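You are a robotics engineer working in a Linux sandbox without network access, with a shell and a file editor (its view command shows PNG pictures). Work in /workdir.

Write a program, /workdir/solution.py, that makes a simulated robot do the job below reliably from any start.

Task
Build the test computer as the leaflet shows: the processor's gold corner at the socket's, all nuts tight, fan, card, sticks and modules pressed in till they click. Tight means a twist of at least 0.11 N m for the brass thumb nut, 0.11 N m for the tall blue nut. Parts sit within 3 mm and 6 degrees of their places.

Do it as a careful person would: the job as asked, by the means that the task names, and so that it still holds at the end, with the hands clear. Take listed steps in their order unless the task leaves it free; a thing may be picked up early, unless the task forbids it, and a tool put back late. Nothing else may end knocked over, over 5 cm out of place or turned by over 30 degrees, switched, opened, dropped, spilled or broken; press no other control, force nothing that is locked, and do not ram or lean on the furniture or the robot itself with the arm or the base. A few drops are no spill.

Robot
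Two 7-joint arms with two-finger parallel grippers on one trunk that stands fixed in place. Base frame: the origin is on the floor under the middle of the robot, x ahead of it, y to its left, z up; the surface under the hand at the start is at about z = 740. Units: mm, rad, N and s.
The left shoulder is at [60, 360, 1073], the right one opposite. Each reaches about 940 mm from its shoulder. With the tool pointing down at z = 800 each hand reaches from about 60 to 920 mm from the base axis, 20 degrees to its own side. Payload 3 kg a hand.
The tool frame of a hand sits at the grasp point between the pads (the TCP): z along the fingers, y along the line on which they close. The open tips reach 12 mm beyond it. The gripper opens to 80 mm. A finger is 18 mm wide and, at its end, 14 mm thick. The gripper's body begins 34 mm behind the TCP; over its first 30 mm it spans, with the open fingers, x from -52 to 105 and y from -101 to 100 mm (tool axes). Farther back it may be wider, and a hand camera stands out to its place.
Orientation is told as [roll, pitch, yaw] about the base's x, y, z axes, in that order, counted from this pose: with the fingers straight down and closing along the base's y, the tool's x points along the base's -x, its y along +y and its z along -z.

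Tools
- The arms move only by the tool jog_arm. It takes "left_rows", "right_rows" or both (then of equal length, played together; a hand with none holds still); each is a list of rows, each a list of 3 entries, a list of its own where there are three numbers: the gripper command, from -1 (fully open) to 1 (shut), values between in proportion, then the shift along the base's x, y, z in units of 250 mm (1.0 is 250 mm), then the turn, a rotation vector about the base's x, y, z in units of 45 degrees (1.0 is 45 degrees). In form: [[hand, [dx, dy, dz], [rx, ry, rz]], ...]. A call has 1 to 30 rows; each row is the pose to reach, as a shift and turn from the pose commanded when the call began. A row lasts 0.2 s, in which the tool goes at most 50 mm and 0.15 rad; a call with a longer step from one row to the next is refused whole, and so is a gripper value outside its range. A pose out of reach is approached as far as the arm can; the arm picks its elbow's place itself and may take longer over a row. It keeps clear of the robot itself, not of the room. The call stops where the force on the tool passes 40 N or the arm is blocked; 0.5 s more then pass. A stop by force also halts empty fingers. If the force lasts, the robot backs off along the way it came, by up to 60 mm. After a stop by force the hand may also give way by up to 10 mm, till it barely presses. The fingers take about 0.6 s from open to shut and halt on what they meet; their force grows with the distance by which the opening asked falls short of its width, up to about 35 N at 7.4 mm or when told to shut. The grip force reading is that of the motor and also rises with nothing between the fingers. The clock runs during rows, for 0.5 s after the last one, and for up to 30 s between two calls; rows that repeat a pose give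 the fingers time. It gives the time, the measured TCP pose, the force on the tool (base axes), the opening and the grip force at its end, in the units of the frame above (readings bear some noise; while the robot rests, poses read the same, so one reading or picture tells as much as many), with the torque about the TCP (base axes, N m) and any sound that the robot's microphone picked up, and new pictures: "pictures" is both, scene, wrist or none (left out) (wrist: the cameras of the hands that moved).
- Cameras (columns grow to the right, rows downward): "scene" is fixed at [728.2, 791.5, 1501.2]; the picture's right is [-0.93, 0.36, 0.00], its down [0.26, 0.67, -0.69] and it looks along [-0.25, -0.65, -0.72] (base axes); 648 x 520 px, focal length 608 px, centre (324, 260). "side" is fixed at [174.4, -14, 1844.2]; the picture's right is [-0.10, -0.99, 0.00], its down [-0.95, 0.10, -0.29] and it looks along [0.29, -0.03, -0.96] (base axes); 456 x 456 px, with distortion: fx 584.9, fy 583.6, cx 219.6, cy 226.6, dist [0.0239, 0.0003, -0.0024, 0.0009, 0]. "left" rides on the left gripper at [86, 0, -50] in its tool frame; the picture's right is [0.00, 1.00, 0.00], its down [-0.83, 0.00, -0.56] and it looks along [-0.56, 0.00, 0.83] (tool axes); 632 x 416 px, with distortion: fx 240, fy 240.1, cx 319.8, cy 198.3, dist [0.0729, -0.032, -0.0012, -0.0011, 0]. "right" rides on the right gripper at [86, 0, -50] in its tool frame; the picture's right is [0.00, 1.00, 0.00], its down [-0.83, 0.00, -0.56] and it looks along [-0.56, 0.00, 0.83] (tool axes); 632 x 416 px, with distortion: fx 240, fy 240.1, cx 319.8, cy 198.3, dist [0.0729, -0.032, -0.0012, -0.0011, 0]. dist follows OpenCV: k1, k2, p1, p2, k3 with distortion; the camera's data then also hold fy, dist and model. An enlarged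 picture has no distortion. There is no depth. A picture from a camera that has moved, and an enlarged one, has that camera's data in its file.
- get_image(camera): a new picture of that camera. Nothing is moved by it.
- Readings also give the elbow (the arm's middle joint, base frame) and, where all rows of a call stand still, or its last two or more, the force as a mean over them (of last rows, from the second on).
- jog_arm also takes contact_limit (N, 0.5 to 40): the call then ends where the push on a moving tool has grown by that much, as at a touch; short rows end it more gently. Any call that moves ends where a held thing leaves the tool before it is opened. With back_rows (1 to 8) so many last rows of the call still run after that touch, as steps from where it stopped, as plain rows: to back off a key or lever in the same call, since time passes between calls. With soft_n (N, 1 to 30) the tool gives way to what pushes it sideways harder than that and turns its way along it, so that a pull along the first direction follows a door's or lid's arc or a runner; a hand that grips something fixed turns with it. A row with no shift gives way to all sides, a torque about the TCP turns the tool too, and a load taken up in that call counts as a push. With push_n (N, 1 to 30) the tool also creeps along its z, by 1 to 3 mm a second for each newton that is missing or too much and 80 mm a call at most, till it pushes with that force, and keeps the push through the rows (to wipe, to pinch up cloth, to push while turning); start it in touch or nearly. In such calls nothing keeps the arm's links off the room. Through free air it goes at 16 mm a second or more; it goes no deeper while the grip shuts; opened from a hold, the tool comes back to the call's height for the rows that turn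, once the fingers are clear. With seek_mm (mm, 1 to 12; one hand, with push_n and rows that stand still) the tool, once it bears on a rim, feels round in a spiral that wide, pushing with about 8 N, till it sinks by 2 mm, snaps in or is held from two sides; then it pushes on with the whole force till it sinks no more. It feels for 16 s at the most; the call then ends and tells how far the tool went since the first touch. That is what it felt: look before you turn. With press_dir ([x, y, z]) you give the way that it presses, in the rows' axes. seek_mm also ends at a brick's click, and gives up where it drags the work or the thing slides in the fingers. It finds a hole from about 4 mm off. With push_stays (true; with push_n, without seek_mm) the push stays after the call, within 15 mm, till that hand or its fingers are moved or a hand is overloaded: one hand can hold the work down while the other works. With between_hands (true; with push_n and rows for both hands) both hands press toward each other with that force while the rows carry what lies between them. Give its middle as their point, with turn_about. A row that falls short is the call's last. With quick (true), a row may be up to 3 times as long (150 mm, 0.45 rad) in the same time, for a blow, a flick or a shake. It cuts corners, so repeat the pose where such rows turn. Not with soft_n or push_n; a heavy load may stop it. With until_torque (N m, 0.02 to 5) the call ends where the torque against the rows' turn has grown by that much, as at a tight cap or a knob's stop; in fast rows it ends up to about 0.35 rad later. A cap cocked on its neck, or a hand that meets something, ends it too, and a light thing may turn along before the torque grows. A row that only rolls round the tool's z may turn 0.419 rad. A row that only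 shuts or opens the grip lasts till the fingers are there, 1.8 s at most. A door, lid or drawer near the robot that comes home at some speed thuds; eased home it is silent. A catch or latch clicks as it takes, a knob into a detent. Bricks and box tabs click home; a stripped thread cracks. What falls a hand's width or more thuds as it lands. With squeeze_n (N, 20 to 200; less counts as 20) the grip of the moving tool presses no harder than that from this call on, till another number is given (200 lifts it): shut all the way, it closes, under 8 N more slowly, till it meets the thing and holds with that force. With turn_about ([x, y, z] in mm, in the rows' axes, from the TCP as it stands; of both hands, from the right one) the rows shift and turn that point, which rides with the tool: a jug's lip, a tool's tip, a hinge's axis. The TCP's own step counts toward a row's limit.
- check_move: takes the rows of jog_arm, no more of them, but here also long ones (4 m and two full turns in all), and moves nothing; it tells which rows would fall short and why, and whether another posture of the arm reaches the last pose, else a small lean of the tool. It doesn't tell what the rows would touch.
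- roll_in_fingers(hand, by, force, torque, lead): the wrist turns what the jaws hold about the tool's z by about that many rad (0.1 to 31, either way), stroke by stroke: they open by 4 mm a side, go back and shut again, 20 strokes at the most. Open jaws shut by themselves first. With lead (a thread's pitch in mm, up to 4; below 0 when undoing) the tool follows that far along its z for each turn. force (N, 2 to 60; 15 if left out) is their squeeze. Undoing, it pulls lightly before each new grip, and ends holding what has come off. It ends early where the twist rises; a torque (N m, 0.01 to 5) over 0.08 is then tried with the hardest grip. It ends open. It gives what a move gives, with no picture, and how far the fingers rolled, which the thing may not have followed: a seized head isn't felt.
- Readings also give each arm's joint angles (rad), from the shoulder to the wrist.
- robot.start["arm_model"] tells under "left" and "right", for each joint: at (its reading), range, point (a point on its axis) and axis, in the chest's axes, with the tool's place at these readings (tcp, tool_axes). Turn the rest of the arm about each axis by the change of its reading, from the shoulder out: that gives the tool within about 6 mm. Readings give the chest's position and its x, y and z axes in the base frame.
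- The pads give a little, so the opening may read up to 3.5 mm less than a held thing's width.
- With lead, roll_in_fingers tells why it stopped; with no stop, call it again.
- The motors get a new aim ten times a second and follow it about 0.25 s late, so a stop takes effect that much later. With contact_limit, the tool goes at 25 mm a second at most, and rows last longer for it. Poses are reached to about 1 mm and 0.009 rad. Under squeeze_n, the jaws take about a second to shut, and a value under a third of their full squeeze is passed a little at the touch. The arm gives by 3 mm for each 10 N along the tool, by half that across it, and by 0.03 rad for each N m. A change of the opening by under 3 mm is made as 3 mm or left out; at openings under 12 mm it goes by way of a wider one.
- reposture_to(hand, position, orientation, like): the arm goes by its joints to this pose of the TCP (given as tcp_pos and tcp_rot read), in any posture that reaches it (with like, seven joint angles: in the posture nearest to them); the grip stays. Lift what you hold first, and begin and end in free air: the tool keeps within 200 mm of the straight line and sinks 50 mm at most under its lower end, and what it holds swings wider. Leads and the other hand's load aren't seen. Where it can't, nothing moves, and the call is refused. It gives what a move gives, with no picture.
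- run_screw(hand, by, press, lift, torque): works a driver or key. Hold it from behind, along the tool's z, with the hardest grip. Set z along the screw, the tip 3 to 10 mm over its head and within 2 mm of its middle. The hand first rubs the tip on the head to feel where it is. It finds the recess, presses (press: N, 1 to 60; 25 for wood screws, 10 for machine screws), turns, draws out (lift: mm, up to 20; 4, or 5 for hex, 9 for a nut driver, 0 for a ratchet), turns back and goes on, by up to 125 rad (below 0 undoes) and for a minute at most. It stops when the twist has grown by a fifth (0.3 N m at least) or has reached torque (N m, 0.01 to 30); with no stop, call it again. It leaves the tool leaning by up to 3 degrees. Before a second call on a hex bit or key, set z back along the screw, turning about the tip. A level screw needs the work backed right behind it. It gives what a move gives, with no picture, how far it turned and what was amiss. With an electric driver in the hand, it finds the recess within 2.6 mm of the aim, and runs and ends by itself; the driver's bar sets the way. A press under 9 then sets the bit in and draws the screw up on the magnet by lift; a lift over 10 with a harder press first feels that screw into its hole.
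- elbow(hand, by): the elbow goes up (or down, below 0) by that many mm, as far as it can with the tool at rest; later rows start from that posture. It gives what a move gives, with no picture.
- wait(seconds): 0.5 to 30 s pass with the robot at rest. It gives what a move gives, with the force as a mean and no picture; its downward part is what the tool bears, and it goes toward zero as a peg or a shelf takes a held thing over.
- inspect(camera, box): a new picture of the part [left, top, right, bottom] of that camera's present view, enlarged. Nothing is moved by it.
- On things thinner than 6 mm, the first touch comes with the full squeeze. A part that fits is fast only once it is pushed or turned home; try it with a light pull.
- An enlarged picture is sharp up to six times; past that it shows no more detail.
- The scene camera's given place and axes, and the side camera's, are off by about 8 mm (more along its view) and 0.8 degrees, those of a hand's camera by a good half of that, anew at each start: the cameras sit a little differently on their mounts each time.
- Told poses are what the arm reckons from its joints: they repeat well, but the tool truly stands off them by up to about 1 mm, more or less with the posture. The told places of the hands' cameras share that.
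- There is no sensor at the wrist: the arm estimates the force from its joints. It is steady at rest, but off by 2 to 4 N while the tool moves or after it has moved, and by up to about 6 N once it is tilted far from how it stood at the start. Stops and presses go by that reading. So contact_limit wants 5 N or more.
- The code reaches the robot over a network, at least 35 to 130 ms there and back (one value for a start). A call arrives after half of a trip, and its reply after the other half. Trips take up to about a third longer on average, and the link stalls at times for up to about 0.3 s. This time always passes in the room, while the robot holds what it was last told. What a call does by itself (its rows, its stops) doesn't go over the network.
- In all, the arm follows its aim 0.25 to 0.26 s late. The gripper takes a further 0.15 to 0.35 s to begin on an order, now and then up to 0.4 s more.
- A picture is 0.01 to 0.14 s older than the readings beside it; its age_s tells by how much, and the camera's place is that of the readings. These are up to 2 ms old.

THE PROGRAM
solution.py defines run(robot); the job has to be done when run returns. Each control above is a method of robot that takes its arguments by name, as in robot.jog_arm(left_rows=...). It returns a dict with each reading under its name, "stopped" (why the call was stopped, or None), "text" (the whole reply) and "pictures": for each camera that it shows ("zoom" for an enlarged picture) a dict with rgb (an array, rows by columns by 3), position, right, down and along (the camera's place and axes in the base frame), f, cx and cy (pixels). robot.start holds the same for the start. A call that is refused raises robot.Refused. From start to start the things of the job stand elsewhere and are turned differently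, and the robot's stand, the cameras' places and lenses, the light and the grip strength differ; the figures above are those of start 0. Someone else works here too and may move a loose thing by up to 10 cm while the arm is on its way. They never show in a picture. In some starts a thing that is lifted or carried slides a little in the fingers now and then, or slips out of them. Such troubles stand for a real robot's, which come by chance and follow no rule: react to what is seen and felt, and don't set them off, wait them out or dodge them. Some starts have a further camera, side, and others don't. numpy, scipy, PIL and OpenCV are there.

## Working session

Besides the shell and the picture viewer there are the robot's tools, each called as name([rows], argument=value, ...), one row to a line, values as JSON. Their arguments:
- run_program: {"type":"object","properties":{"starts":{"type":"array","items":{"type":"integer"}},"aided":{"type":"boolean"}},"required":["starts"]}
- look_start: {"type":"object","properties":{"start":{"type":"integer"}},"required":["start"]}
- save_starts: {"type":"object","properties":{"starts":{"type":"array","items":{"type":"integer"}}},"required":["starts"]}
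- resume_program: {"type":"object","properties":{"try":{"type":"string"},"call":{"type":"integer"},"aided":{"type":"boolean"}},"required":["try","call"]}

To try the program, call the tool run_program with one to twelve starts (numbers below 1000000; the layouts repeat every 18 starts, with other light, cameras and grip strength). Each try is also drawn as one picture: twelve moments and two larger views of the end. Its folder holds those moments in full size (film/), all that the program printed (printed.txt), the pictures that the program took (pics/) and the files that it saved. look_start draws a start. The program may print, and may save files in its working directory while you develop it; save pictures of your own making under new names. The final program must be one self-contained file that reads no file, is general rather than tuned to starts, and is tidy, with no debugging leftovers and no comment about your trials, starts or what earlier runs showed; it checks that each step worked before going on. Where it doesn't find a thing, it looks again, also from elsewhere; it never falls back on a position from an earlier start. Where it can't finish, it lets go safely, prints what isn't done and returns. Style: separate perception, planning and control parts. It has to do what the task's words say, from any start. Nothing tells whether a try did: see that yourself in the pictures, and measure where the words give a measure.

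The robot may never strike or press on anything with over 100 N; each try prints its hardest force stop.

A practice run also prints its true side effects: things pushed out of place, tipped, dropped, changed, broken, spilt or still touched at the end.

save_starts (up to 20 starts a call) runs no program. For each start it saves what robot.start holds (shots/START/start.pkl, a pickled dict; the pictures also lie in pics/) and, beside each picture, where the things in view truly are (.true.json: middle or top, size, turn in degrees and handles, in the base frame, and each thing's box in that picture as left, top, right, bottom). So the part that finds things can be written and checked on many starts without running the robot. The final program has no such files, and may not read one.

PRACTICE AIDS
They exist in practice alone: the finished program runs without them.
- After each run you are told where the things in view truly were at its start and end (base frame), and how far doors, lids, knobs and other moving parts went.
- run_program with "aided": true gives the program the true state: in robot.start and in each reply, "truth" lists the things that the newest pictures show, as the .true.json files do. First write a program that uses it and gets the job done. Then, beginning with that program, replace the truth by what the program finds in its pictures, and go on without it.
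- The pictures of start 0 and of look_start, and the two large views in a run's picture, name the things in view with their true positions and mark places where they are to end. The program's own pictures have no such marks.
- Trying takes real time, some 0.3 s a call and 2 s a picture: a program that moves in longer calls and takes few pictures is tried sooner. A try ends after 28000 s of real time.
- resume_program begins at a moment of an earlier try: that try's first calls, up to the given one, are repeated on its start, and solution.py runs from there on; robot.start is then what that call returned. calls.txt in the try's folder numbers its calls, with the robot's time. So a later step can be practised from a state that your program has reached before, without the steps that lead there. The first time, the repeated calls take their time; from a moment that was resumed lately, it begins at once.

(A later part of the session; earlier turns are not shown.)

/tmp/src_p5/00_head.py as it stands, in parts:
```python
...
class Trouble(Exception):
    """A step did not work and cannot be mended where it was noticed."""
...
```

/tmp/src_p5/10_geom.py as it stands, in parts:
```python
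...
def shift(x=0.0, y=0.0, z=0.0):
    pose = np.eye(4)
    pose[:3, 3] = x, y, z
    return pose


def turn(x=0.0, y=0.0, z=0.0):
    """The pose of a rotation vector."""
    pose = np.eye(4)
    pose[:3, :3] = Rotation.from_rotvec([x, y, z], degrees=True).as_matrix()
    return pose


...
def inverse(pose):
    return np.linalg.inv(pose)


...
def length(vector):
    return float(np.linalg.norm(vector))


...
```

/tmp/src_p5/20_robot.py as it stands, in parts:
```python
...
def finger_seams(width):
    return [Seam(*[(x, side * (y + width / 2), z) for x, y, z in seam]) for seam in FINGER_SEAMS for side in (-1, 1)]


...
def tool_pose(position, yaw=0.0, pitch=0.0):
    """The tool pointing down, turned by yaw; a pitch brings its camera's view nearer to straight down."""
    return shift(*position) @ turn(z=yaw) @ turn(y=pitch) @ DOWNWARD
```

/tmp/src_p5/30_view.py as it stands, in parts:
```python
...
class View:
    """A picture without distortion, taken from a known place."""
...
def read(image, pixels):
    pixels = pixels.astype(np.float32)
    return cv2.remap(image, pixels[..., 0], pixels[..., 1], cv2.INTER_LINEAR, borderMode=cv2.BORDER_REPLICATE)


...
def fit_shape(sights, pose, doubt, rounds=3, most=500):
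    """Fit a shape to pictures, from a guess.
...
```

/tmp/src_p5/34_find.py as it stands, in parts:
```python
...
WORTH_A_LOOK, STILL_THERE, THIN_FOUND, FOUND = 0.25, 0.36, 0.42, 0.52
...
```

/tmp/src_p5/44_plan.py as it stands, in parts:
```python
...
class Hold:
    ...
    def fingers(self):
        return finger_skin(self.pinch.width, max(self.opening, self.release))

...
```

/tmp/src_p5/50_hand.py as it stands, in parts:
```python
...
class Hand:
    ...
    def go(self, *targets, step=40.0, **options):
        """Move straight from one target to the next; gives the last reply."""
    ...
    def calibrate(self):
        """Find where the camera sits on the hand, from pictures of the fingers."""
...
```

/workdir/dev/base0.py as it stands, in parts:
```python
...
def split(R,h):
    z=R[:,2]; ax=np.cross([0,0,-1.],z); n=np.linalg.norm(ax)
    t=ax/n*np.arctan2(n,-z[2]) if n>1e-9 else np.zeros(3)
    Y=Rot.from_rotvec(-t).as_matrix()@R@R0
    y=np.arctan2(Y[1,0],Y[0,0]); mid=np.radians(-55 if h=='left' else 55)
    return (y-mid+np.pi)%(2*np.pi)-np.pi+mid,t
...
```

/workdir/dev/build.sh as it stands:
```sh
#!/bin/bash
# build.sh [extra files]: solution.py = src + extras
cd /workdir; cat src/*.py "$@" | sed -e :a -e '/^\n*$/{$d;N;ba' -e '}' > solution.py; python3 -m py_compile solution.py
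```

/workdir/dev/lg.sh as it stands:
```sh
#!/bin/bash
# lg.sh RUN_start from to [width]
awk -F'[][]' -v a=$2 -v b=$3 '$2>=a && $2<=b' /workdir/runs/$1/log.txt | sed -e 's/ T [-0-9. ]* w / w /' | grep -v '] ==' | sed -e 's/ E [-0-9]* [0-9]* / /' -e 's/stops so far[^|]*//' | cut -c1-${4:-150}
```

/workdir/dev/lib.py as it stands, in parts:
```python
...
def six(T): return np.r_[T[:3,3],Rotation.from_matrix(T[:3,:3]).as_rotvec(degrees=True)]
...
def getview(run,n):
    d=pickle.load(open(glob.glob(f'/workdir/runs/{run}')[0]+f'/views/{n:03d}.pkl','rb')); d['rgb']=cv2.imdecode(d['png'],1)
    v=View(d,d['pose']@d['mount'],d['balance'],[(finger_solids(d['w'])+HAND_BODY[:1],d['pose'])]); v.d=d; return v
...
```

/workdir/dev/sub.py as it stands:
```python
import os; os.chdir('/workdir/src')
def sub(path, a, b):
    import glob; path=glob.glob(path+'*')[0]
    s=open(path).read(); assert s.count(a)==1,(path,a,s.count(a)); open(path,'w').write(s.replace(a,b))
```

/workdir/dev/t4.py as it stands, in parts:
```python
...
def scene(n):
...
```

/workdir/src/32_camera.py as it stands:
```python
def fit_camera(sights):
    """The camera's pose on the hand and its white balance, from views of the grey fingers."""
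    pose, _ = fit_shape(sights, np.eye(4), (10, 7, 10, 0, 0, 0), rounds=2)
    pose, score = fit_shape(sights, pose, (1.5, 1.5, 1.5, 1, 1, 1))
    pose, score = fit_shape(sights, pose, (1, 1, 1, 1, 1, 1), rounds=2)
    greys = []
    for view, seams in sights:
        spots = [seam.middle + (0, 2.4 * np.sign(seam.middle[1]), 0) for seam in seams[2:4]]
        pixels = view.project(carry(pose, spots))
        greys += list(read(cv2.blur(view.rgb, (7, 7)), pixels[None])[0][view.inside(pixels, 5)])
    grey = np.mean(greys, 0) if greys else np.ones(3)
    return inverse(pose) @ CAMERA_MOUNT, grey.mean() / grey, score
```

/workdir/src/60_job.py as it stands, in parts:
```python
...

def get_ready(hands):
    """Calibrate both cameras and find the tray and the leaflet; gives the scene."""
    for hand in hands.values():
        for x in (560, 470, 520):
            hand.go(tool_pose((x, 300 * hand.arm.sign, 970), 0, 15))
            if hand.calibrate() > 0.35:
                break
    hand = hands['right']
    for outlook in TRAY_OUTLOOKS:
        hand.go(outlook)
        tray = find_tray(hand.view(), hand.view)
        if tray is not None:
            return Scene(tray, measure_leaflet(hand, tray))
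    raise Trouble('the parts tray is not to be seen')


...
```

```bash
cd /workdir; cat > /tmp/e.py <<'E'
exec(open('/workdir/dev/sub.py').read())
sub('32','''def fit_camera(sights):
    """The camera's pose on the hand and its white balance, from views of the grey fingers."""
    pose, _ = fit_shape(sights, np.eye(4), (10, 7, 10, 0, 0, 0), rounds=2)
    pose, score = fit_shape(sights, pose, (1.5, 1.5, 1.5, 1, 1, 1))
    pose, score = fit_shape(sights, pose, (1, 1, 1, 1, 1, 1), rounds=2)
''','''# How a camera may sit off its mount, in its own axes; the likeliest first.
MOUNT_OFFSETS = sorted(itertools.product((0, -6, 6), (0, -6, 6), range(-24, 25, 8)),
                       key=lambda offset: length(np.multiply(offset, (2, 2, 1))))


def fit_fingers(sights):
    """The score and pose of the fingers, as seen by a camera that is taken to sit right on its mount."""
    fits = []
    for offset in MOUNT_OFFSETS:
        pose, _ = fit_shape(sights, shift(*CAMERA_MOUNT[:3, :3] @ offset), (8, 6, 8, 0, 0, 0), rounds=2)
        pose, _ = fit_shape(sights, pose, (1.5, 1.5, 1.5, 1, 1, 1))
        pose, score = fit_shape(sights, pose, (1, 1, 1, 1, 1, 1), rounds=2)
        fits.append((score, pose))
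        if score > 0.7:
            break
    return max(fits, key=leading)


def fit_camera(sights):
    """The camera's pose on the hand and its white balance, from views of the grey fingers."""
    score, pose = fit_fingers(sights)
''')
sub('60','''def get_ready(hands):
    """Calibrate both cameras and find the tray and the leaflet; gives the scene."""
    for hand in hands.values():
        for x in (560, 470, 520):
            hand.go(tool_pose((x, 300 * hand.arm.sign, 970), 0, 15))
            if hand.calibrate() > 0.35:
                break
''','''def calibrate(hand):
    """Calibrate a hand's camera, against one background after another till that succeeds."""
    for x in (560, 470, 520):
        hand.go(tool_pose((x, 300 * hand.arm.sign, 970), 0, 15))
        if hand.calibrate() > FOUND:
            return
    raise Trouble(f'the {hand.side} camera does not make out the fingers')


def get_ready(hands):
    """Calibrate both cameras and find the tray and the leaflet; gives the scene."""
    for hand in hands.values():
        calibrate(hand)
''')
E
python3 /tmp/e.py; cat > /tmp/c3.py <<'E'
exec(open('/workdir/dev/lib.py').read())
rng=np.random.default_rng(0); M0=CAMERA_MOUNT.copy(); bad=0;n=0;E=[]
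for f in sorted(glob.glob('/workdir/runs/036*')):
  r=f.split('/')[-1]
  for ns in((1,2,3),(4,5,6)):
    D=[getview(r,k).d for k in ns]
    CAMERA_MOUNT=M0; t=time.time()
    true,_,s0=fit_camera([(View(d,M0),finger_seams(d['w'])) for d in D])
    print(r,round(s0,2),six(inverse(M0)@true),round(time.time()-t,1))
    for k in range(5):
        off=rng.normal(0,1,6)*(5,5,12,.4,.4,.4); off[2]=np.clip(off[2],-26,26)
        CAMERA_MOUNT=true@inverse(shift(*off[:3])@turn(*off[3:])); t=time.time()
        m,_,s=fit_camera([(View(d,CAMERA_MOUNT),finger_seams(d['w'])) for d in D]); e=six(inverse(true)@m); n+=1; E.append(e)
        if s<s0-.04 or abs(e[:3]).max()>.6: print('   off',off.round(1),round(s,2),e,round(time.time()-t,1))
print(n,np.std(E,0),np.abs(E).max(0))
E
python3 /tmp/c3.py
```

```text
036_start198 0.88 [-1.68  2.88 -0.47  0.21 -0.2   0.37] 0.2
036_start198 0.83 [ 0.2  -0.16 11.39  0.74  0.13  0.09] 0.2
036_start200 0.84 [ 2.36 -4.92 -4.09  0.42 -0.25 -0.17] 0.2
036_start200 0.85 [ 0.73  3.04 -0.46 -0.08 -0.13  0.15] 0.2
036_start201 0.9 [-0.5  -4.07  1.94 -0.11 -0.04  0.47] 0.2
036_start201 0.85 [-1.77  0.84 -0.51  0.87  0.16  0.21] 0.2
036_start202 0.89 [-0.17 -0.18  2.89  0.14 -0.29 -0.17] 0.2
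036_start202 0.85 [ 2.59 -1.45 -2.82 -0.07 -0.36 -0.14] 0.1
036_start203 0.89 [ 0.04 -1.57 -6.49  0.16 -0.13  0.14] 0.1
036_start203 0.83 [-6.35 -0.63 -2.64  0.66  0.11 -0.28] 0.1
036_start204 0.85 [ 1.37  0.61 12.34 -0.15 -0.22  0.08] 0.2
036_start204 0.87 [-0.71  1.44 -2.25  0.03  0.16  0.02] 0.1
036_start205 0.89 [-1.8  -1.05 -8.91 -0.02 -0.31 -0.07] 0.1
036_start205 0.88 [-1.26  4.58 -6.71  0.69  0.22  0.02] 0.1
036_start206 0.89 [-1.04 -4.53 -4.05  0.13 -0.96 -0.02] 0.1
036_start206 0.91 [ 1.66  0.02 -8.61 -0.2   0.47 -0.07] 0.1
036_start207 0.88 [ 4.25  4.43 -5.48  0.1  -0.1   0.04] 0.1
036_start207 0.87 [-2.56  2.15  5.41 -0.17  0.38 -0.6 ] 0.1
036_start208 0.85 [ 1.87 -2.69  7.19 -0.25 -0.15 -0.22] 0.2
036_start208 0.88 [-3.63  2.26 -7.72  0.49  0.52  0.08] 0.1
036_start213 0.84 [-4.56  0.71 -1.67  0.01 -0.38 -0.1 ] 0.1
036_start213 0.94 [-1.34 -1.15 -7.28  0.13  0.58 -0.11] 0.1
036_start215 0.86 [ 4.47  1.   17.15  0.13 -0.06  0.07] 0.3
036_start215 0.85 [ 4.69  1.01 17.17  0.12 -0.15  0.14] 0.3
120 [0. 0. 0. 0. 0. 0.] [0.01 0.01 0.01 0.01 0.   0.  ]
```

```bash
cd /workdir; for d in runs/036_*; do echo "$d: $(cat $d/printed.txt | tr '\n' '|' | cut -c1-420)"; done; grep -n -i "force\b\|FORCE\|40 N\|passed" runs/036_start198/log.txt | head -5 | cut -c1-250
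```

```text
runs/036_start198: Trouble: the mainboard slipped out of the fingers.|Trouble: no spacer is to be seen.|Trouble: the red module slipped out of the fingers.|The computer is built.|
runs/036_start200: Trouble: the fingers did not get the spacer.|Trouble: no spacer is to be seen.|The computer is built.|
runs/036_start201: Trouble: the memory stick is not in its place.|The computer is built.|
runs/036_start202: Trouble: the mainboard slipped out of the fingers.|Trouble: the memory stick slipped out of the fingers.|Trouble: the purple module slipped out of the fingers.|The computer is built.|
runs/036_start203: The computer is built.|
runs/036_start204: Trouble: the network card is not in its place.|The computer is built.|
runs/036_start205: The computer is built.|
runs/036_start206: Trouble: the brass nut slipped out of the fingers.|Trouble: the brass nut slipped out of the fingers.|Trouble: the fan slipped out of the fingers.|Trouble: the memory stick slipped out of the fingers.|Trouble: the yellow module slipped out of the fingers.|The computer is built.|
runs/036_start207: The computer is built.|
runs/036_start208: The computer is built.|
runs/036_start213: Trouble: the spacer is not where it was.|The computer is built.|
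runs/036_start215: Trouble: the spacer is not where it was.|Trouble: the build is not where it was.|Trouble: the build is not where it was.|Trouble: the build is not where it was.|Trouble: the build is not where it was.|Trouble: the spacer is not in its place.|Trouble: the mainboard met something on its way down.|Trouble: the mainboard is not where it was.|Trouble: the build is not where it was.|Trouble: the build is not where it was.|
588:[659] r  3r g0  > 565.4 -283.3 761.3 | 0.0 4.0 27.6 | F 2 1 -1 T -0.20 0.23 0.11 w 49.0 E -338 1306 stops so far: 1, the hardest at 40 N | row 1: the force on the tool passed its limit at 40 N (the readings are from after the stop)
590:[662] r  4r g0  > 564.7 -283.4 777.6 | 0.1 4.0 27.6 | F 1 0 -1 T -0.02 0.09 0.04 w 49.0 E -340 1316 stops so far: 1, the hardest at 40 N
591:[663] r  13r g0  > 621.0 14.5 873.2 | 0.1 4.2 90.4 | F 0 -0 -0 T 0.05 0.07 0.10 w 49.0 E -255 1273 stops so far: 1, the hardest at 40 N
594:[668] r  3r g0  > 622.7 13.1 847.1 | 0.0 4.1 90.3 | F 2 0 0 T -0.01 0.32 0.12 w 49.0 E -251 1261 stops so far: 1, the hardest at 40 N
595:[669] r  5r g0 contact=6 > 622.4 13.1 838.0 | 0.1 4.1 90.3 | F 2 0 2 T -0.11 0.23 0.07 w 49.0 E -250 1257 stops so far: 1, the hardest at 40 N | row 5: TOUCH
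```

```bash
cd /workdir; cat src/54_handling*
```

```text
# ---------------------------------------------------------------------------
# Control: moving, taking and fitting parts
# ---------------------------------------------------------------------------

REST_POSES = {'left': tool_pose((620, 480, 1040)), 'right': tool_pose((620, -360, 1040))}
TOUCH_N, FEEL_N, PRESS_N = 6, 8, 30
THREAD_PITCH = 0.8
# What shows that a nut is tight: the mm by which it pries the pads apart, and the N m with which it resists.
PRYING, FIRM_TWIST = 0.45, 0.25


class Handling:
    """What the hands can do with the parts."""

    def __init__(self, link, hands, scene):
        self.link, self.hands, self.scene = link, hands, scene
        self.planner = Planner(scene, {side: hand.arm for side, hand in hands.items()})

    # Moving and looking

    def travel(self, hand, target, load=None, opening=None):
        """Go to a pose over all that stands in the way; the other hand makes room first."""
        for other in self.hands.values():
            if other is not hand and length(other.position - REST_POSES[other.side][:3, 3]) > 20:
                self.follow_route(other, REST_POSES[other.side])
        self.planner.busy_side = hand.side
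        self.follow_route(hand, target, load, opening)

    def follow_route(self, hand, target, load=None, opening=None):
        points = [body_skin()[::3], finger_skin(OPEN, 40.0, 0.0)[::3]]
        if load:
            points.append(carry(load.pose, load.thing.kind.skin))
        passage = self.planner.setting(load and load.thing).passage(
            hand.side, hand.joints, hand.aim, target, np.vstack(points), bool(load))
        rise, *stops = passage.stops[1:]
        if opening is not None:
            if length((rise - hand.aim)[:2, 3]) < 1 and length(turn_between(rise, hand.aim)) < 1:
                self.move(hand, rise)
            hand.opening = opening
        self.move(hand, rise, *stops, load=load)
        if passage.onward:
            hand.take_posture(passage.onward[0], passage.posture)
            self.move(hand, *passage.onward, load=load)

    def move(self, hand, *targets, load=None, **options):
        """A move through free air, which has to arrive."""
        stopped = hand.go(*targets, **options)['stopped']
        if not stopped and 3 < length(hand.position - targets[-1][:3, 3]) < 20 and length(hand.reading('ft_force')) < 8:
            stopped = hand.go(targets[-1], **options)['stopped']
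        if load:
            load.check()
        if length(hand.position - targets[-1][:3, 3]) > 4 or length(turn_between(hand.pose, targets[-1])) > 3:
            raise Trouble(f'the {hand.side} hand did not arrive: {stopped or "out of reach"}')

    def look_at(self, target, distance, **wishes):
        """Bring a camera to bear on a point; gives its hand."""
        stance = self.planner.setting().vantage(np.asarray(target, float), distance, **wishes)
        if stance.side is None:
            raise Trouble('no camera gets to see that place')
        self.travel(self.hands[stance.side], stance.tool, opening=OPEN)
        return self.hands[stance.side]

    def look_around(self, hand):
        view = hand.view()
        self.scene.take_in(view, hand.view)
        return view

    def examine(self, thing):
        """Look at a doubtful part from three sides; False if it is not there."""
        kind, spot, views = thing.kind, thing.middle, []
        for yaw in (-75, 0, 75):
            hand = self.look_at(spot, 170 + kind.radius, yaw=yaw, pitch=6)
            view = hand.view(spot + (kind.radius + 25) * STAR)
            views.append(view.behind(self.scene.blockers([thing])))
        return resolve(views, self.scene, thing)

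    def check_build(self, hand, place=None, load=None):
        if not measure_build(hand, self.scene, place, load):
            raise BuildMoved('the build is not where it was')

    # Taking and putting

    def carry_out(self, transfer):
        hand = self.hands[transfer.pick.side]
        if transfer.hold is None:
            return self.drag(hand, transfer)
        if transfer.place is BOARD_PLACE:
            self.travel(hand, shift(-60, 0, 120) @ transfer.put.tool, opening=OPEN)
            self.check_build(hand)
        load = self.pick(hand, transfer)
        try:
            self.move(hand, backed(hand.aim, 16), load=load, step=5)
            if transfer.handover:
                load = self.hand_over(load, self.hands[transfer.put.side], transfer.handover)
            if transfer.place:
                self.seat(load, transfer.place, transfer.put.part)
            else:
                self.set_down(load, transfer.put.part)
        except Trouble:
            self.planner.shunned += [transfer.pick, transfer.put]
            self.put_back(load)
            raise

    def drag(self, hand, transfer):
        """Draw a part along under the tips of the shut fingers."""
        start, end = transfer.pick.tool, transfer.put.tool
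        self.planner.shunned.append(transfer.pick)
        self.travel(hand, shift(z=20) @ start, opening=0.0)
        self.scene.lose(transfer.thing)
        hand.go(shift(z=-3) @ start, step=3, contact_limit=TOUCH_N)
        hand.go(at_height(end, hand.aim[2, 3]), step=3, push_n=TOUCH_N)
        self.withdraw(hand)

    def pick(self, hand, transfer):
        """Measure a part from close by and shut the fingers on it."""
        thing, hold, stance = transfer.thing, transfer.hold, transfer.pick
        relief = self.planner.setting().relief
        outlook = lookout(stance.tool)
        self.planner.shunned.append(stance)
        self.travel(hand, shift(z=np.clip(8 - relief.sinking(outlook, hold.fingers, 4), 0, 40)) @ outlook,
                    opening=min(OPEN, hold.opening + 16))
        before, thing.doubtful = thing.pose, True
        if not thing.askew and not find_again(hand, self.scene, thing):
            self.scene.lose(thing)
            self.look_around(hand)
            raise Trouble(f'the {thing.kind.name} is not where it was')
        pose = thing.pose @ inverse(before) @ stance.part
        tool = pose @ hold.tool
        blocked = -self.planner.setting(thing).relief.sinking(tool, hold.fingers, 0)
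        if blocked > 1.5:
            raise Trouble(f'there is no room for the hand at the {thing.kind.name}')
        tool = shift(z=max(0.0, blocked)) @ tool
        hand.opening = hold.opening
        self.move(hand, backed(tool, 45), *[backed(tool, 26)] * 2)
        hand.go(*[backed(tool, height) for height in (4, 2.5, 1.2, 0)], step=5, contact_limit=10)
        if hand.position[2] - tool[2, 3] > 2.5:
            raise Trouble(f'the fingers met something at the {thing.kind.name}')
        hand.set_fingers(0)
        less, more = (0.55 * hold.pinch.width, 4) if hold.pinch.rough else (3.5, 1.5)
        if not -less < hand.width - hold.pinch.width < more or (thing.fallen and length(hand.reading('ft_force')) > 22):
            hand.set_fingers(hold.opening)
            raise Trouble(f'the fingers did not get the {thing.kind.name}')
        self.planner.shunned.pop()
        thing.doubtful = False
        return Load(hand, thing, hold, pose, self.scene.screens)

    def hand_over(self, load, taker, handover):
        """Pass a part to the other hand; gives that hand's load."""
        giver, hold = load.hand, handover.hold

        def aside(hand, tool):
            return shift(y=210 * hand.arm.sign) @ tool @ shift(z=-70)

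        self.travel(giver, aside(giver, handover.part @ load.hold.tool), load)
        self.follow_route(taker, aside(taker, handover.part @ hold.tool), opening=hold.opening + 10)
        if load.update() > 8:
            raise Trouble(f'the {load.thing.kind.name} has slid too far to be handed over')
        giving, taking = handover.part @ inverse(load.pose), handover.part @ hold.tool
        try:
            self.move(giver, giving, giving, load=load)
            self.move(taker, *[taking @ shift(z=-45)] * 2)
            self.move(taker, taking, step=5, contact_limit=10, load=load)
            taker.set_fingers(0)
            if not -3.5 < taker.width - hold.pinch.width < 2.5:
                raise Trouble(f'the other hand did not get the {load.thing.kind.name}')
            grasp = inverse(taker.pose) @ giver.pose @ load.pose
            giver.set_fingers(load.hold.release)
        except Trouble:
            taker.set_fingers(hold.opening + 10)
            taker.go(taker.aim @ shift(z=-50), aside(taker, taking))
            giver.go(aside(giver, giving))
            raise
        giver.go(giving @ shift(z=-70), aside(giver, giving), step=25)
        taker.go(aside(taker, taking))
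        return Load(taker, load.thing, hold, taker.pose @ grasp)

    def lower(self, load, goal, entry, enough=0.0):
        """Bring a part down toward its goal till it touches; gives how far above that it is.

        The fingers keep off the work, if the part gets low enough without that.
        """
        hand, tool = load.hand, goal @ inverse(load.pose)
        start = shift(z=entry + 6) @ tool
        sinking = self.planner.setting(load.thing).relief.sinking(start, load.hold.fingers)
        if sinking < -1:
            raise Trouble(f'there is no room to put the {load.thing.kind.name}')
        self.move(hand, start, start, load=load, step=20)
        sinking += -1.0 if entry + 7 - sinking < enough else 1.5
        hand.go(shift(z=-np.clip(sinking, 0, entry + 8.5)) @ start, step=3, contact_limit=TOUCH_N)
        return self.height(load, goal)

    def height(self, load, goal):
        load.check()
        return (load.hand.pose @ load.pose)[2, 3] - goal[2, 3]

    def let_go(self, load):
        hand = load.hand
        hand.set_fingers(load.hold.release)
        if hand.width > load.hold.release + 1:
            hand.set_fingers(hand.width + 8)
        self.withdraw(hand)

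    def withdraw(self, hand):
        """Up from the work, to where the camera sees it well."""
        work = hand.aim
        self.move(hand, *[backed(work, 28)] * 2, lookout(work), step=14)

    def set_down(self, load, goal):
        """Put a part on the bench, or back into its holder."""
        hand, thing, rough = load.hand, load.thing, load.hold.pinch.rough
        slotted = thing.kind in KEYED and goal[2, 2] > 0.9
        entry = 16 if rough or slotted else 4
        self.travel(hand, shift(z=entry + 25) @ goal @ inverse(load.pose), load)
        if not rough:
            load.update()
        if self.lower(load, goal, entry) > 5 and slotted:
            hand.seek(FEEL_N)
        if self.height(load, goal) > 6 and not rough:
            raise Trouble(f'the {thing.kind.name} met something on its way down')
        thing.pose = at_height(hand.pose @ load.pose, goal[2, 3])
        self.let_go(load)
        if rough or not find_again(hand, self.scene, thing):
            self.scene.lose(thing)

    def put_back(self, load):
        """After a trouble: return the part to where it came from or to a free spot, or else forget where it is."""
        hand, thing = load.hand, load.thing
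        if load.held and load.origin[2, 3] < TABLE + 100:
            with contextlib.suppress(Trouble):
                self.set_down(load, load.origin)
        if load.held:
            spare = self.planner.setting(thing).laying(thing, hand.side, load.hold)
            with contextlib.suppress(Trouble):
                if spare.side:
                    self.set_down(load, spare.part)
        if load.held:
            hand.go(at_height(hand.aim, TABLE), step=4, contact_limit=TOUCH_N)
        if hand.opening == 0:
            thing.pose = hand.pose @ load.pose
            hand.set_fingers(load.hold.release)
            self.scene.lose(thing)

    def seat(self, load, place, planned):
        """Bring a part onto its stud or into its slot and let go; it may also have clicked or slipped into it."""
        hand, thing, clicks = load.hand, load.thing, self.link.clicks
        spin = inverse(self.planner.goal(place)) @ planned
        spin = turn(z=min(thing.kind.turns, key=lambda yaw: abs(wrap(yaw - heading(spin[:, 0])))))
        try:
            self.insert(load, place, spin)
        except Trouble:
            off = (hand.pose @ load.pose - self.scene.pose_of(place))[:3, 3]
            if length(off[:2]) > 15 or (load.held and self.link.clicks == clicks):
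                raise
        thing.pose = self.scene.pose_of(place) @ spin
        thing.place, thing.done = place, place.fixing == 'press' and self.link.clicks > clicks
        self.let_go(load)
        self.check_seated(hand, thing)

    def insert(self, load, place, spin):
        """Lower a part till it is on its stud or in its slot, and press it if it is held over its middle."""
        hand, clicks = load.hand, self.link.clicks
        presses = place.fixing == 'press' and length(load.hold.pinch.spot[:2]) < 5

        def hover():
            return shift(z=place.entry + 32) @ self.scene.pose_of(place) @ spin @ inverse(load.pose)

        self.travel(hand, hover(), load)
        for _ in range(3):
            for _ in range(3):
                if load.update() < 3:
                    break
                self.move(hand, hover(), load=load)
            if place is not BOARD_PLACE:
                self.check_build(hand, place, load)
            goal = self.scene.pose_of(place) @ spin
            height = self.lower(load, goal, place.entry, place.inside - 7)
            if self.link.clicks == clicks and (presses or height > place.inside):
                hand.seek(PRESS_N if presses else FEEL_N)
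                height = self.height(load, goal)
            if -2.5 < height <= place.inside or self.link.clicks > clicks:
                return
            self.move(hand, shift(z=12) @ hand.aim, hover(), load=load, step=10)
        raise Misfit(load.thing, 'does not go in')

    def check_seated(self, hand, thing):
        """Look whether a part that was just let go is in its place; if not, it counts as lost."""
        place = thing.place
        for second_look in (False, True):
            if second_look:
                self.check_build(hand, place)
            merit, pose = measure_seated(hand, self.scene, thing, place.entry + 4)
            if thing.done or (merit > STILL_THERE and self.scene.sits(place, pose)):
                thing.done = thing.done or not place.fixing
                level = self.scene.pose_of(place)[2, 3]
                thing.pose = at_height(pose, level) if thing.done and place is not BOARD_PLACE else pose
                return
        self.scene.lose(thing)
        raise Trouble(f'the {thing.kind.name} is not in its place')

    # Making fast

    def make_fast(self, thing):
        if thing.place.fixing == 'screw':
            self.screw_home(thing)
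        elif thing.place.fixing == 'press':
            self.press_home(thing)
        else:
            self.check_seated(self.look_at(thing.middle, 170 + thing.kind.radius), thing)

    def press_home(self, thing):
        """Press a part that stands in its slot with shut fingers, till it clicks."""
        stance, clicks = self.planner.setting(thing).crowning(thing), self.link.clicks
        if stance.side is None:
            raise Trouble(f'no hand gets to press the {thing.kind.name}')
        hand, before = self.hands[stance.side], self.scene.base.pose
        self.planner.shunned.append(stance)
        self.travel(hand, shift(z=45) @ stance.tool, opening=0.0)
        self.check_build(hand, thing.place)
        tool = self.scene.base.pose @ inverse(before) @ stance.tool
        self.move(hand, *[shift(z=thing.place.entry + 6) @ tool] * 2, step=20)
        for _ in range(2):
            if self.link.clicks == clicks:
                hand.go(shift(z=-3) @ tool, step=3, contact_limit=TOUCH_N)
                if hand.position[2] > tool[2, 3] - 1.5:
                    hand.press(PRESS_N)
        thing.done = self.link.clicks > clicks
        hand.opening = 40.0
        self.withdraw(hand)
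        self.check_seated(hand, thing)
        if not thing.done:
            raise Misfit(thing, 'did not click')

    def screw_home(self, nut):
        """Turn a nut that sits on its stud, stroke by stroke, till it is tight."""
        sweep = self.planner.setting(nut).sweep(nut)
        if sweep.cost == np.inf:
            raise Trouble(f'no hand gets to turn the {nut.kind.name}')
        hand = self.hands[sweep.side]
        outlook = shift(z=LOOK_BACK - 10) @ Turning(hand, sweep, self.scene.pose_of(nut.place), 0.0).tool(sweep.first)
        self.travel(hand, outlook, opening=sweep.hold.opening)
        self.check_build(hand, nut.place)
        self.check_seated(hand, nut)
        turning = Turning(hand, sweep, self.scene.pose_of(nut.place), self.standing_out(nut))
        self.move(hand, *[shift(z=22) @ turning.tool(sweep.first)] * 2)
        hand.go(turning.tool(sweep.first), step=5, contact_limit=10)
        try:
            tight = turning.tighten()
        finally:
            hand.set_fingers(sweep.hold.opening)
        self.withdraw(hand)
        self.check_build(hand, nut.place)
        self.check_seated(hand, nut)
        if not tight or self.standing_out(nut) > 2.5:
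            raise Trouble(f'the {nut.kind.name} is not tight')
        nut.pose, nut.done = self.scene.pose_of(nut.place), True

    def standing_out(self, thing):
        return max(0.0, (thing.pose - self.scene.pose_of(thing.place))[2, 3])


class Turning:
    """A hand at work on a nut, which is thought to stand so high above its seat."""

    def __init__(self, hand, sweep, seat, height):
        self.hand, self.sweep, self.seat, self.height = hand, sweep, seat[:3, 3], height
        self.span = sweep.first - sweep.last

    def tool(self, yaw):
        return shift(*self.seat + self.height * UP) @ turn(z=yaw) @ self.sweep.hold.tool

    def arc(self, start, end):
        step = 22.5 if lean_of(self.sweep.hold.tool) < 0.5 else 8.0
        return np.linspace(start, end, int(np.ceil(abs(end - start) / step)) + 1)

    def regrip(self, yaw):
        """The rows that let go at this yaw, turn back and take the nut anew."""
        back = [(self.tool(yaw), self.sweep.hold.opening) for yaw in self.arc(yaw, self.sweep.first)]
        return back + [(back[-1][0], 0.0)]

    def play(self, rows):
        """Play rows that end with the fingers shut on the nut."""
        for start in range(0, len(rows), 30):
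            stopped = self.hand.jog(*zip(*rows[start:start + 30]))['stopped']
            if stopped:
                raise Trouble(f'the turning was stopped: {stopped}')
        if abs(self.hand.width - self.sweep.hold.pinch.width + 1) > 2.5:
            raise Trouble('the fingers lost the nut')

    def screw(self, turns):
        rows, yaws = [], self.arc(self.sweep.first, self.sweep.last)
        for _ in range(int(round(turns * 360 / self.span))):
            for yaw in yaws[1:]:
                self.height = max(0.0, self.height - THREAD_PITCH * (yaws[0] - yaws[1]) / 360)
                rows.append((self.tool(yaw), 0.0))
            rows += self.regrip(yaws[-1])
        self.play(rows)

    def slips(self):
        """Whether the nut stands against the full grip, so that its corners pry the pads apart."""
        widths = [self.hand.width]
        for yaw in self.sweep.first - np.arange(8, min(self.span, 64) + 1, 8):
            self.play([(self.tool(yaw), 0.0)])
            widths.append(self.hand.width)
            if np.ptp(widths) > PRYING and self.hand.reading('wrist_torque')[2] > FIRM_TWIST:
                return True
        self.play(self.regrip(yaw))
        return (widths - np.minimum.accumulate(widths)).max() > PRYING

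    def tighten(self):
        self.play([(self.hand.aim, 0.0)] * 2)
        self.screw(self.height / THREAD_PITCH)
        for _ in range(8):
            if self.slips():
                return True
            self.screw(0.75)
        return False
```

```bash
cd /workdir; dev/lg.sh 036_start198 650 675 200; echo; dev/lg.sh 036_start200 75 200 150 | grep -v " id v" | head -70
```

```text
[651] build v188 True 0.82 [621.33 31.29 783.67 -0.1 0.13 0.2 ] d [-0.17 0.93]
[652] seated v189 blue nut 0.73 [ 0.2 0.1 0.4 0.1 -0. -0. ]
[652] TRANSFER fan right 3.5 (564,-283,761 y28 p4) -> (622,13,837 y-270 p4) PLACE [ 0. -0.1 16.3]
[653] l  11r g27  > 619.8 480.7 1040.7 | -0.2 0.3 0.2 | F -2 -2 -0 w 27.0 
[654] r  6r g74  > 564.1 -282.9 826.4 | -0.1 4.1 27.7 | F 1 -0 1 w 74.1 
[656] again v190 fan True 0.74 d [ 0.5 -0.7 0. ] [0. 0. 0.]
[657] r  3r g58  > 565.0 -282.3 787.8 | -0.1 4.0 27.6 | F 2 0 1 w 58.1 
[658] r  8r g58 contact=10 > 565.3 -283.5 761.2 | -0.1 4.0 27.6 | F 2 1 1 w 58.1 
[659] r  3r g0  > 565.4 -283.3 761.3 | 0.0 4.0 27.6 | F 2 1 -1 w 49.0 | row 1: the force on the tool passed its limit at 40 N (the readings are from after the stop)
[661] sight v191 fan 0.74 [-0.2 0. -0.9 0.1 0.1 -0.5]
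[662] r  4r g0  > 564.7 -283.4 777.6 | 0.1 4.0 27.6 | F 1 0 -1 w 49.0 
[663] r  13r g0  > 621.0 14.5 873.2 | 0.1 4.2 90.4 | F 0 -0 -0 w 49.0 
[665] sight v192 fan 0.71 [ 0.8 -0.2 0.1 0.1 -0.1 0. ]
[667] build v194 True 0.71 [622.39 30.44 783.67 -0.1 0.13 0.12] d [ 1.07 -0.84]
[668] r  3r g0  > 622.7 13.1 847.1 | 0.0 4.1 90.3 | F 2 0 0 w 49.0 
[669] r  5r g0 contact=6 > 622.4 13.1 838.0 | 0.1 4.1 90.3 | F 2 0 2 w 49.0 | row 5: TOUCH
[669] height fan 1.6 xy [-0.1 -0.1]
[670] r  2r g0 push_n=30 seek_mm=3 > 621.6 12.0 835.5 | -0.5 3.5 89.5 | F 1 1 0 w 49.0 the right went: [-0.7, -0.9, -1.2] | heard: snap | | row 2: SANK/HELD
[670] height fan -0.9 xy [-0.8 -1. ]
[671] r  3r g58  > 621.6 12.0 835.5 | -0.5 3.5 89.5 | F 1 1 -0 w 58.1 
[672] r  7r g58  > 621.8 12.4 900.0 | -0.5 3.5 89.5 | F 1 0 0 w 58.1 
[674] seated v195 fan 0.83 [ 1. 0.6 -0.2 -0. 0.2 -0.1]
[674] TRANSFER memory stick right 3.4 (675,-233,774 y90 p0) -> (668,65,818 y-270 p0) PLACE [ 0. 52. 29.5]
[675] r  9r g31  > 675.4 -232.9 840.1 | -0.2 -0.1 90.0 | F 2 0 1 w 31.2 

[75] l  8r g22 contact=10 > 429.8 31.0 753.1 | -0.1 0.1 -90.3 | F 2 0 3 w 21.6 
[76] l  3r g0  > 429.8 31.1 753.1 | -0.1 0.0 -89.8 | F 1 0 3 w 13.4 
[78] sight v44 spacer 0.87 [ 0.5 -0. -0.8 0.1 0.1 0. ]
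[79] l  4r g0  > 430.1 31.2 768.5 | -0.1 0.1 -89.8 | F -0 1 3 w 13.4 
[80] l  14r g0  > 699.6 75.8 839.0 | 0.0 0.1 -14.8 | F 0 2 2 w 13.4 
[82] sight v45 spacer 0.8 [ 0.3 0.1 -0. 0. 0.2 0.1]
[84] build v47 True 0.61 [624.25 -19.51 740. 0. 0. -0.26] d [0.18 0.62]
[85] l  3r g0  > 700.2 75.8 812.8 | 0.1 0.1 -15.4 | F 0 1 3 w 13.4 
[86] l  11r g0 contact=6 > 700.7 76.0 781.5 | 0.1 0.1 -15.4 | F -0 3 1 w 13.4 
[86] height spacer 0.4 xy [ 0.1 -0.2]
[87] l  3r g22  > 700.7 76.0 781.4 | 0.1 0.1 -15.4 | F -0 3 1 w 22.4 
[88] l  7r g22  > 700.2 76.3 846.1 | 0.1 0.1 -15.4 | F 1 0 -1 w 22.4 
[90] seated v48 spacer 0.87 [-0.7 -0.3 0.8 -0. 0.9 0. ]
[90] TRANSFER spacer right 5.8 (494,169,753 y90 p0) -> (700,-116,791 y-0 p0) PLACE [ 0. 0. 12.7]
[91] l  12r g22  > 619.6 480.0 1040.3 | -0.3 -0.4 0.0 | F 1 0 2 w 22.4 
[92] r  17r g38  > 493.3 169.1 817.0 | -0.1 0.0 90.1 | F -2 -1 -1 w 37.9 
[94] again v49 spacer True 0.86 d [ 1.1 -1. 0. ] [0. 0. 0.]
[95] r  3r g22  > 494.6 167.7 778.7 | -0.1 0.0 90.1 | F 0 -4 -2 w 21.9 
[96] r  8r g22 contact=10 > 494.6 168.1 752.8 | -0.1 0.0 90.0 | F -2 -2 -2 w 21.9 
[97] r  3r g0  > 494.6 168.0 752.8 | -0.1 0.0 90.0 | F -2 -2 -2 w 12.6 
[99] sight v50 spacer 0.83 [ 0.2 -0. -0.6 -0.1 0.5 0.1]
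[100] r  4r g0  > 494.9 167.5 769.3 | -0.1 0.0 90.0 | F -1 -3 -3 w 12.6 
[101] r  16r g0  > 700.7 -115.0 838.3 | 0.1 0.2 -0.3 | F 2 -0 -2 w 12.6 
[103] sight v51 spacer 0.88 [-0.2 -0.4 0.4 0.1 -0.2 -0.3]
[105] build v53 True 0.58 [624.31 -20.26 740. 0. 0. -0.01] d [ 0.06 -0.75]
[106] r  3r g0  > 701.3 -116.4 812.1 | 0.0 0.1 -0.2 | F -2 -1 -2 w 12.6 
[107] r  11r g0 contact=6 > 700.8 -116.8 781.5 | 0.0 0.1 -0.2 | F 0 -1 -1 w 12.6 
[107] height spacer 0.7 xy [ 0. -0.5]
[108] r  3r g22  > 700.8 -116.8 781.4 | 0.0 0.1 -0.2 | F 0 -2 -1 w 22.6 
[109] r  6r g22  > 700.5 -116.8 845.5 | 0.0 0.2 -0.2 | F 0 -3 -2 w 22.6 
[111] seated v54 spacer 0.92 [ 0.2 -0.2 -0.2 -0.2 -1.1 -0. ]
[111] TRANSFER spacer left 4.3 (514,223,753 y-60 p0) -> (548,76,791 y-90 p0) PLACE [ 0. 0. 12.7]
[112] r  9r g22  > 619.7 -360.2 1040.5 | 0.2 -0.2 0.0 | F -1 0 -3 w 22.6 
[113] l  11r g38  > 514.3 221.8 817.0 | 0.1 0.1 -59.7 | F 1 2 3 w 38.4 
[115] again v55 spacer True 0.87 d [ 1.2 -0.5 0. ] [0. 0. 0.]
[116] l  3r g22  > 515.8 222.5 779.0 | 0.1 0.0 -59.7 | F 1 2 1 w 22.4 
[117] l  8r g22 contact=10 > 516.2 222.5 752.9 | 0.1 0.1 -60.2 | F 1 2 2 w 22.4 
[118] l  3r g0  > 516.2 222.5 752.9 | 0.1 0.1 -60.2 | F 1 2 2 w 13.0 
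[120] sight v56 spacer 0.88 [ 0.4 0. -1. -0.1 0.1 0. ]
[121] l  4r g0  > 515.2 222.5 768.2 | 0.0 0.1 -60.2 | F -0 1 0 w 13.0 
[122] l  8r g0  > 548.3 75.4 838.1 | -0.1 -0.1 -89.9 | F 1 -2 2 w 13.0 
[124] sight v57 spacer 0.91 [ 0.2 0. -0.1 -0.2 -0.1 -0. ]
[126] build v59 True 0.66 [625.64 -20.06 740. 0. 0. 0.03] d [1.33 0.21]
[127] l  3r g0  > 549.6 76.3 812.7 | -0.1 -0.2 -89.9 | F 2 2 2 w 13.0 
[128] l  11r g0 contact=6 > 549.3 75.5 781.6 | -0.1 -0.2 -89.9 | F 1 2 0 w 13.0 
[128] height spacer 0.7 xy [-0.3 -0.5]
[129] l  3r g22  > 549.3 75.6 781.4 | -0.1 -0.2 -89.9 | F 1 2 0 w 22.1 
[130] l  7r g22  > 549.4 76.0 845.8 | -0.2 -0.2 -89.9 | F -0 -0 -1 w 22.1 
[132] seated v60 spacer 0.75 [ 0.6 -0. 1.2 -0.2 -1.2 0. ]
[132] TRANSFER spacer left 5.0 (468,385,754 y0 p8) -> (550,-117,792 y-90 p8) PLACE [ 0.6 0. 14. ]
[133] l  15r g38  > 467.5 386.3 818.9 | 0.0 7.9 0.0 | F 1 0 2 w 38.1 
[135] again v61 spacer True 0.88 d [ 0.6 -1.2 0. ] [0. 0. 0.]
[136] l  3r g22  > 469.0 383.9 780.2 | 0.0 8.0 0.0 | F -1 1 2 w 22.1 
[137] l  8r g22 contact=10 > 469.2 384.4 754.0 | 0.0 8.0 0.0 | F -0 1 4 w 22.1 
[138] l  3r g0  > 469.2 384.4 754.0 | 0.0 8.0 0.0 | F -0 1 4 w 0.0 
[139] l  3r g22  > 469.3 384.4 754.0 | 0.0 8.0 0.0 | F -0 1 4 w 22.1 
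[139] TROUBLE the fingers did not get the spacer
[140] l  5r g22 contact=15 > 468.5 384.5 798.5 | 0.0 8.0 0.0 | F -1 0 -1 w 22.1 
[141] l  11r g80  > 466.9 388.8 847.0 | 0.1 5.9 -75.4 | F 0 2 1 w 80.0 
[144] l  11r g80  > 463.0 383.7 846.8 | 0.3 6.4 0.1 | F 1 1 2 w 80.0 
[147] l  11r g80  > 471.2 396.2 845.7 | 0.2 16.0 75.2 | F 2 -0 -1 w 80.0 
[149] askew v64 spacer 0.0 [462.2 368.3 706.2 -43.9 21.4 -37.3]
[149] resolve spacer False flat [468.3 384.7 747. ] tilt 0 true []
[149] TRANSFER mainboard left 1.4 (693,358,772 y9 p10) -> (594,332,772 y-0 p0) ASIDE [ 0. 32. 15.5]
[150] l  10r g34  > 692.6 358.3 836.5 | 0.2 10.6 8.6 | F 1 1 2 w 33.9 
[152] again v65 mainboard True 0.71 d [ 0.5 0.1 -0.6] [-0. -0. 0.]
[153] l  3r g18  > 693.6 358.2 796.6 | 0.1 10.4 8.8 | F 1 1 2 w 17.9 
[154] l  8r g18 contact=10 > 693.9 358.2 770.9 | 0.2 10.0 8.8 | F 2 1 2 w 17.9 
[155] l  3r g0  > 694.0 358.3 771.0 | 0.1 10.0 8.8 | F 2 1 3 w 10.7 
[157] sight v66 mainboard 0.85 [-0. -0. -0. 0.1 0. 0.1]
```

```bash
cd /workdir; echo '{}' > dev/cfg.json; dev/build.sh; python3 dev/lint.py; wc solution.py; grep -n "open(\|pickle\|dbg\|truth" solution.py | head; rm -rf /tmp/src_p6; cp -r src /tmp/src_p6; df -h /workdir | tail -1
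```

```text
UNUSED def run 2941
UNUSED arg edges_from eye
SIGNATURE .update 2032
  2954  17750 148996 solution.py
1147:        """Whether a pose has a part lie partly inside a fixture, so that in truth it must lean on that."""
/dev/vda        252G  9.8G   72G  13% /
```

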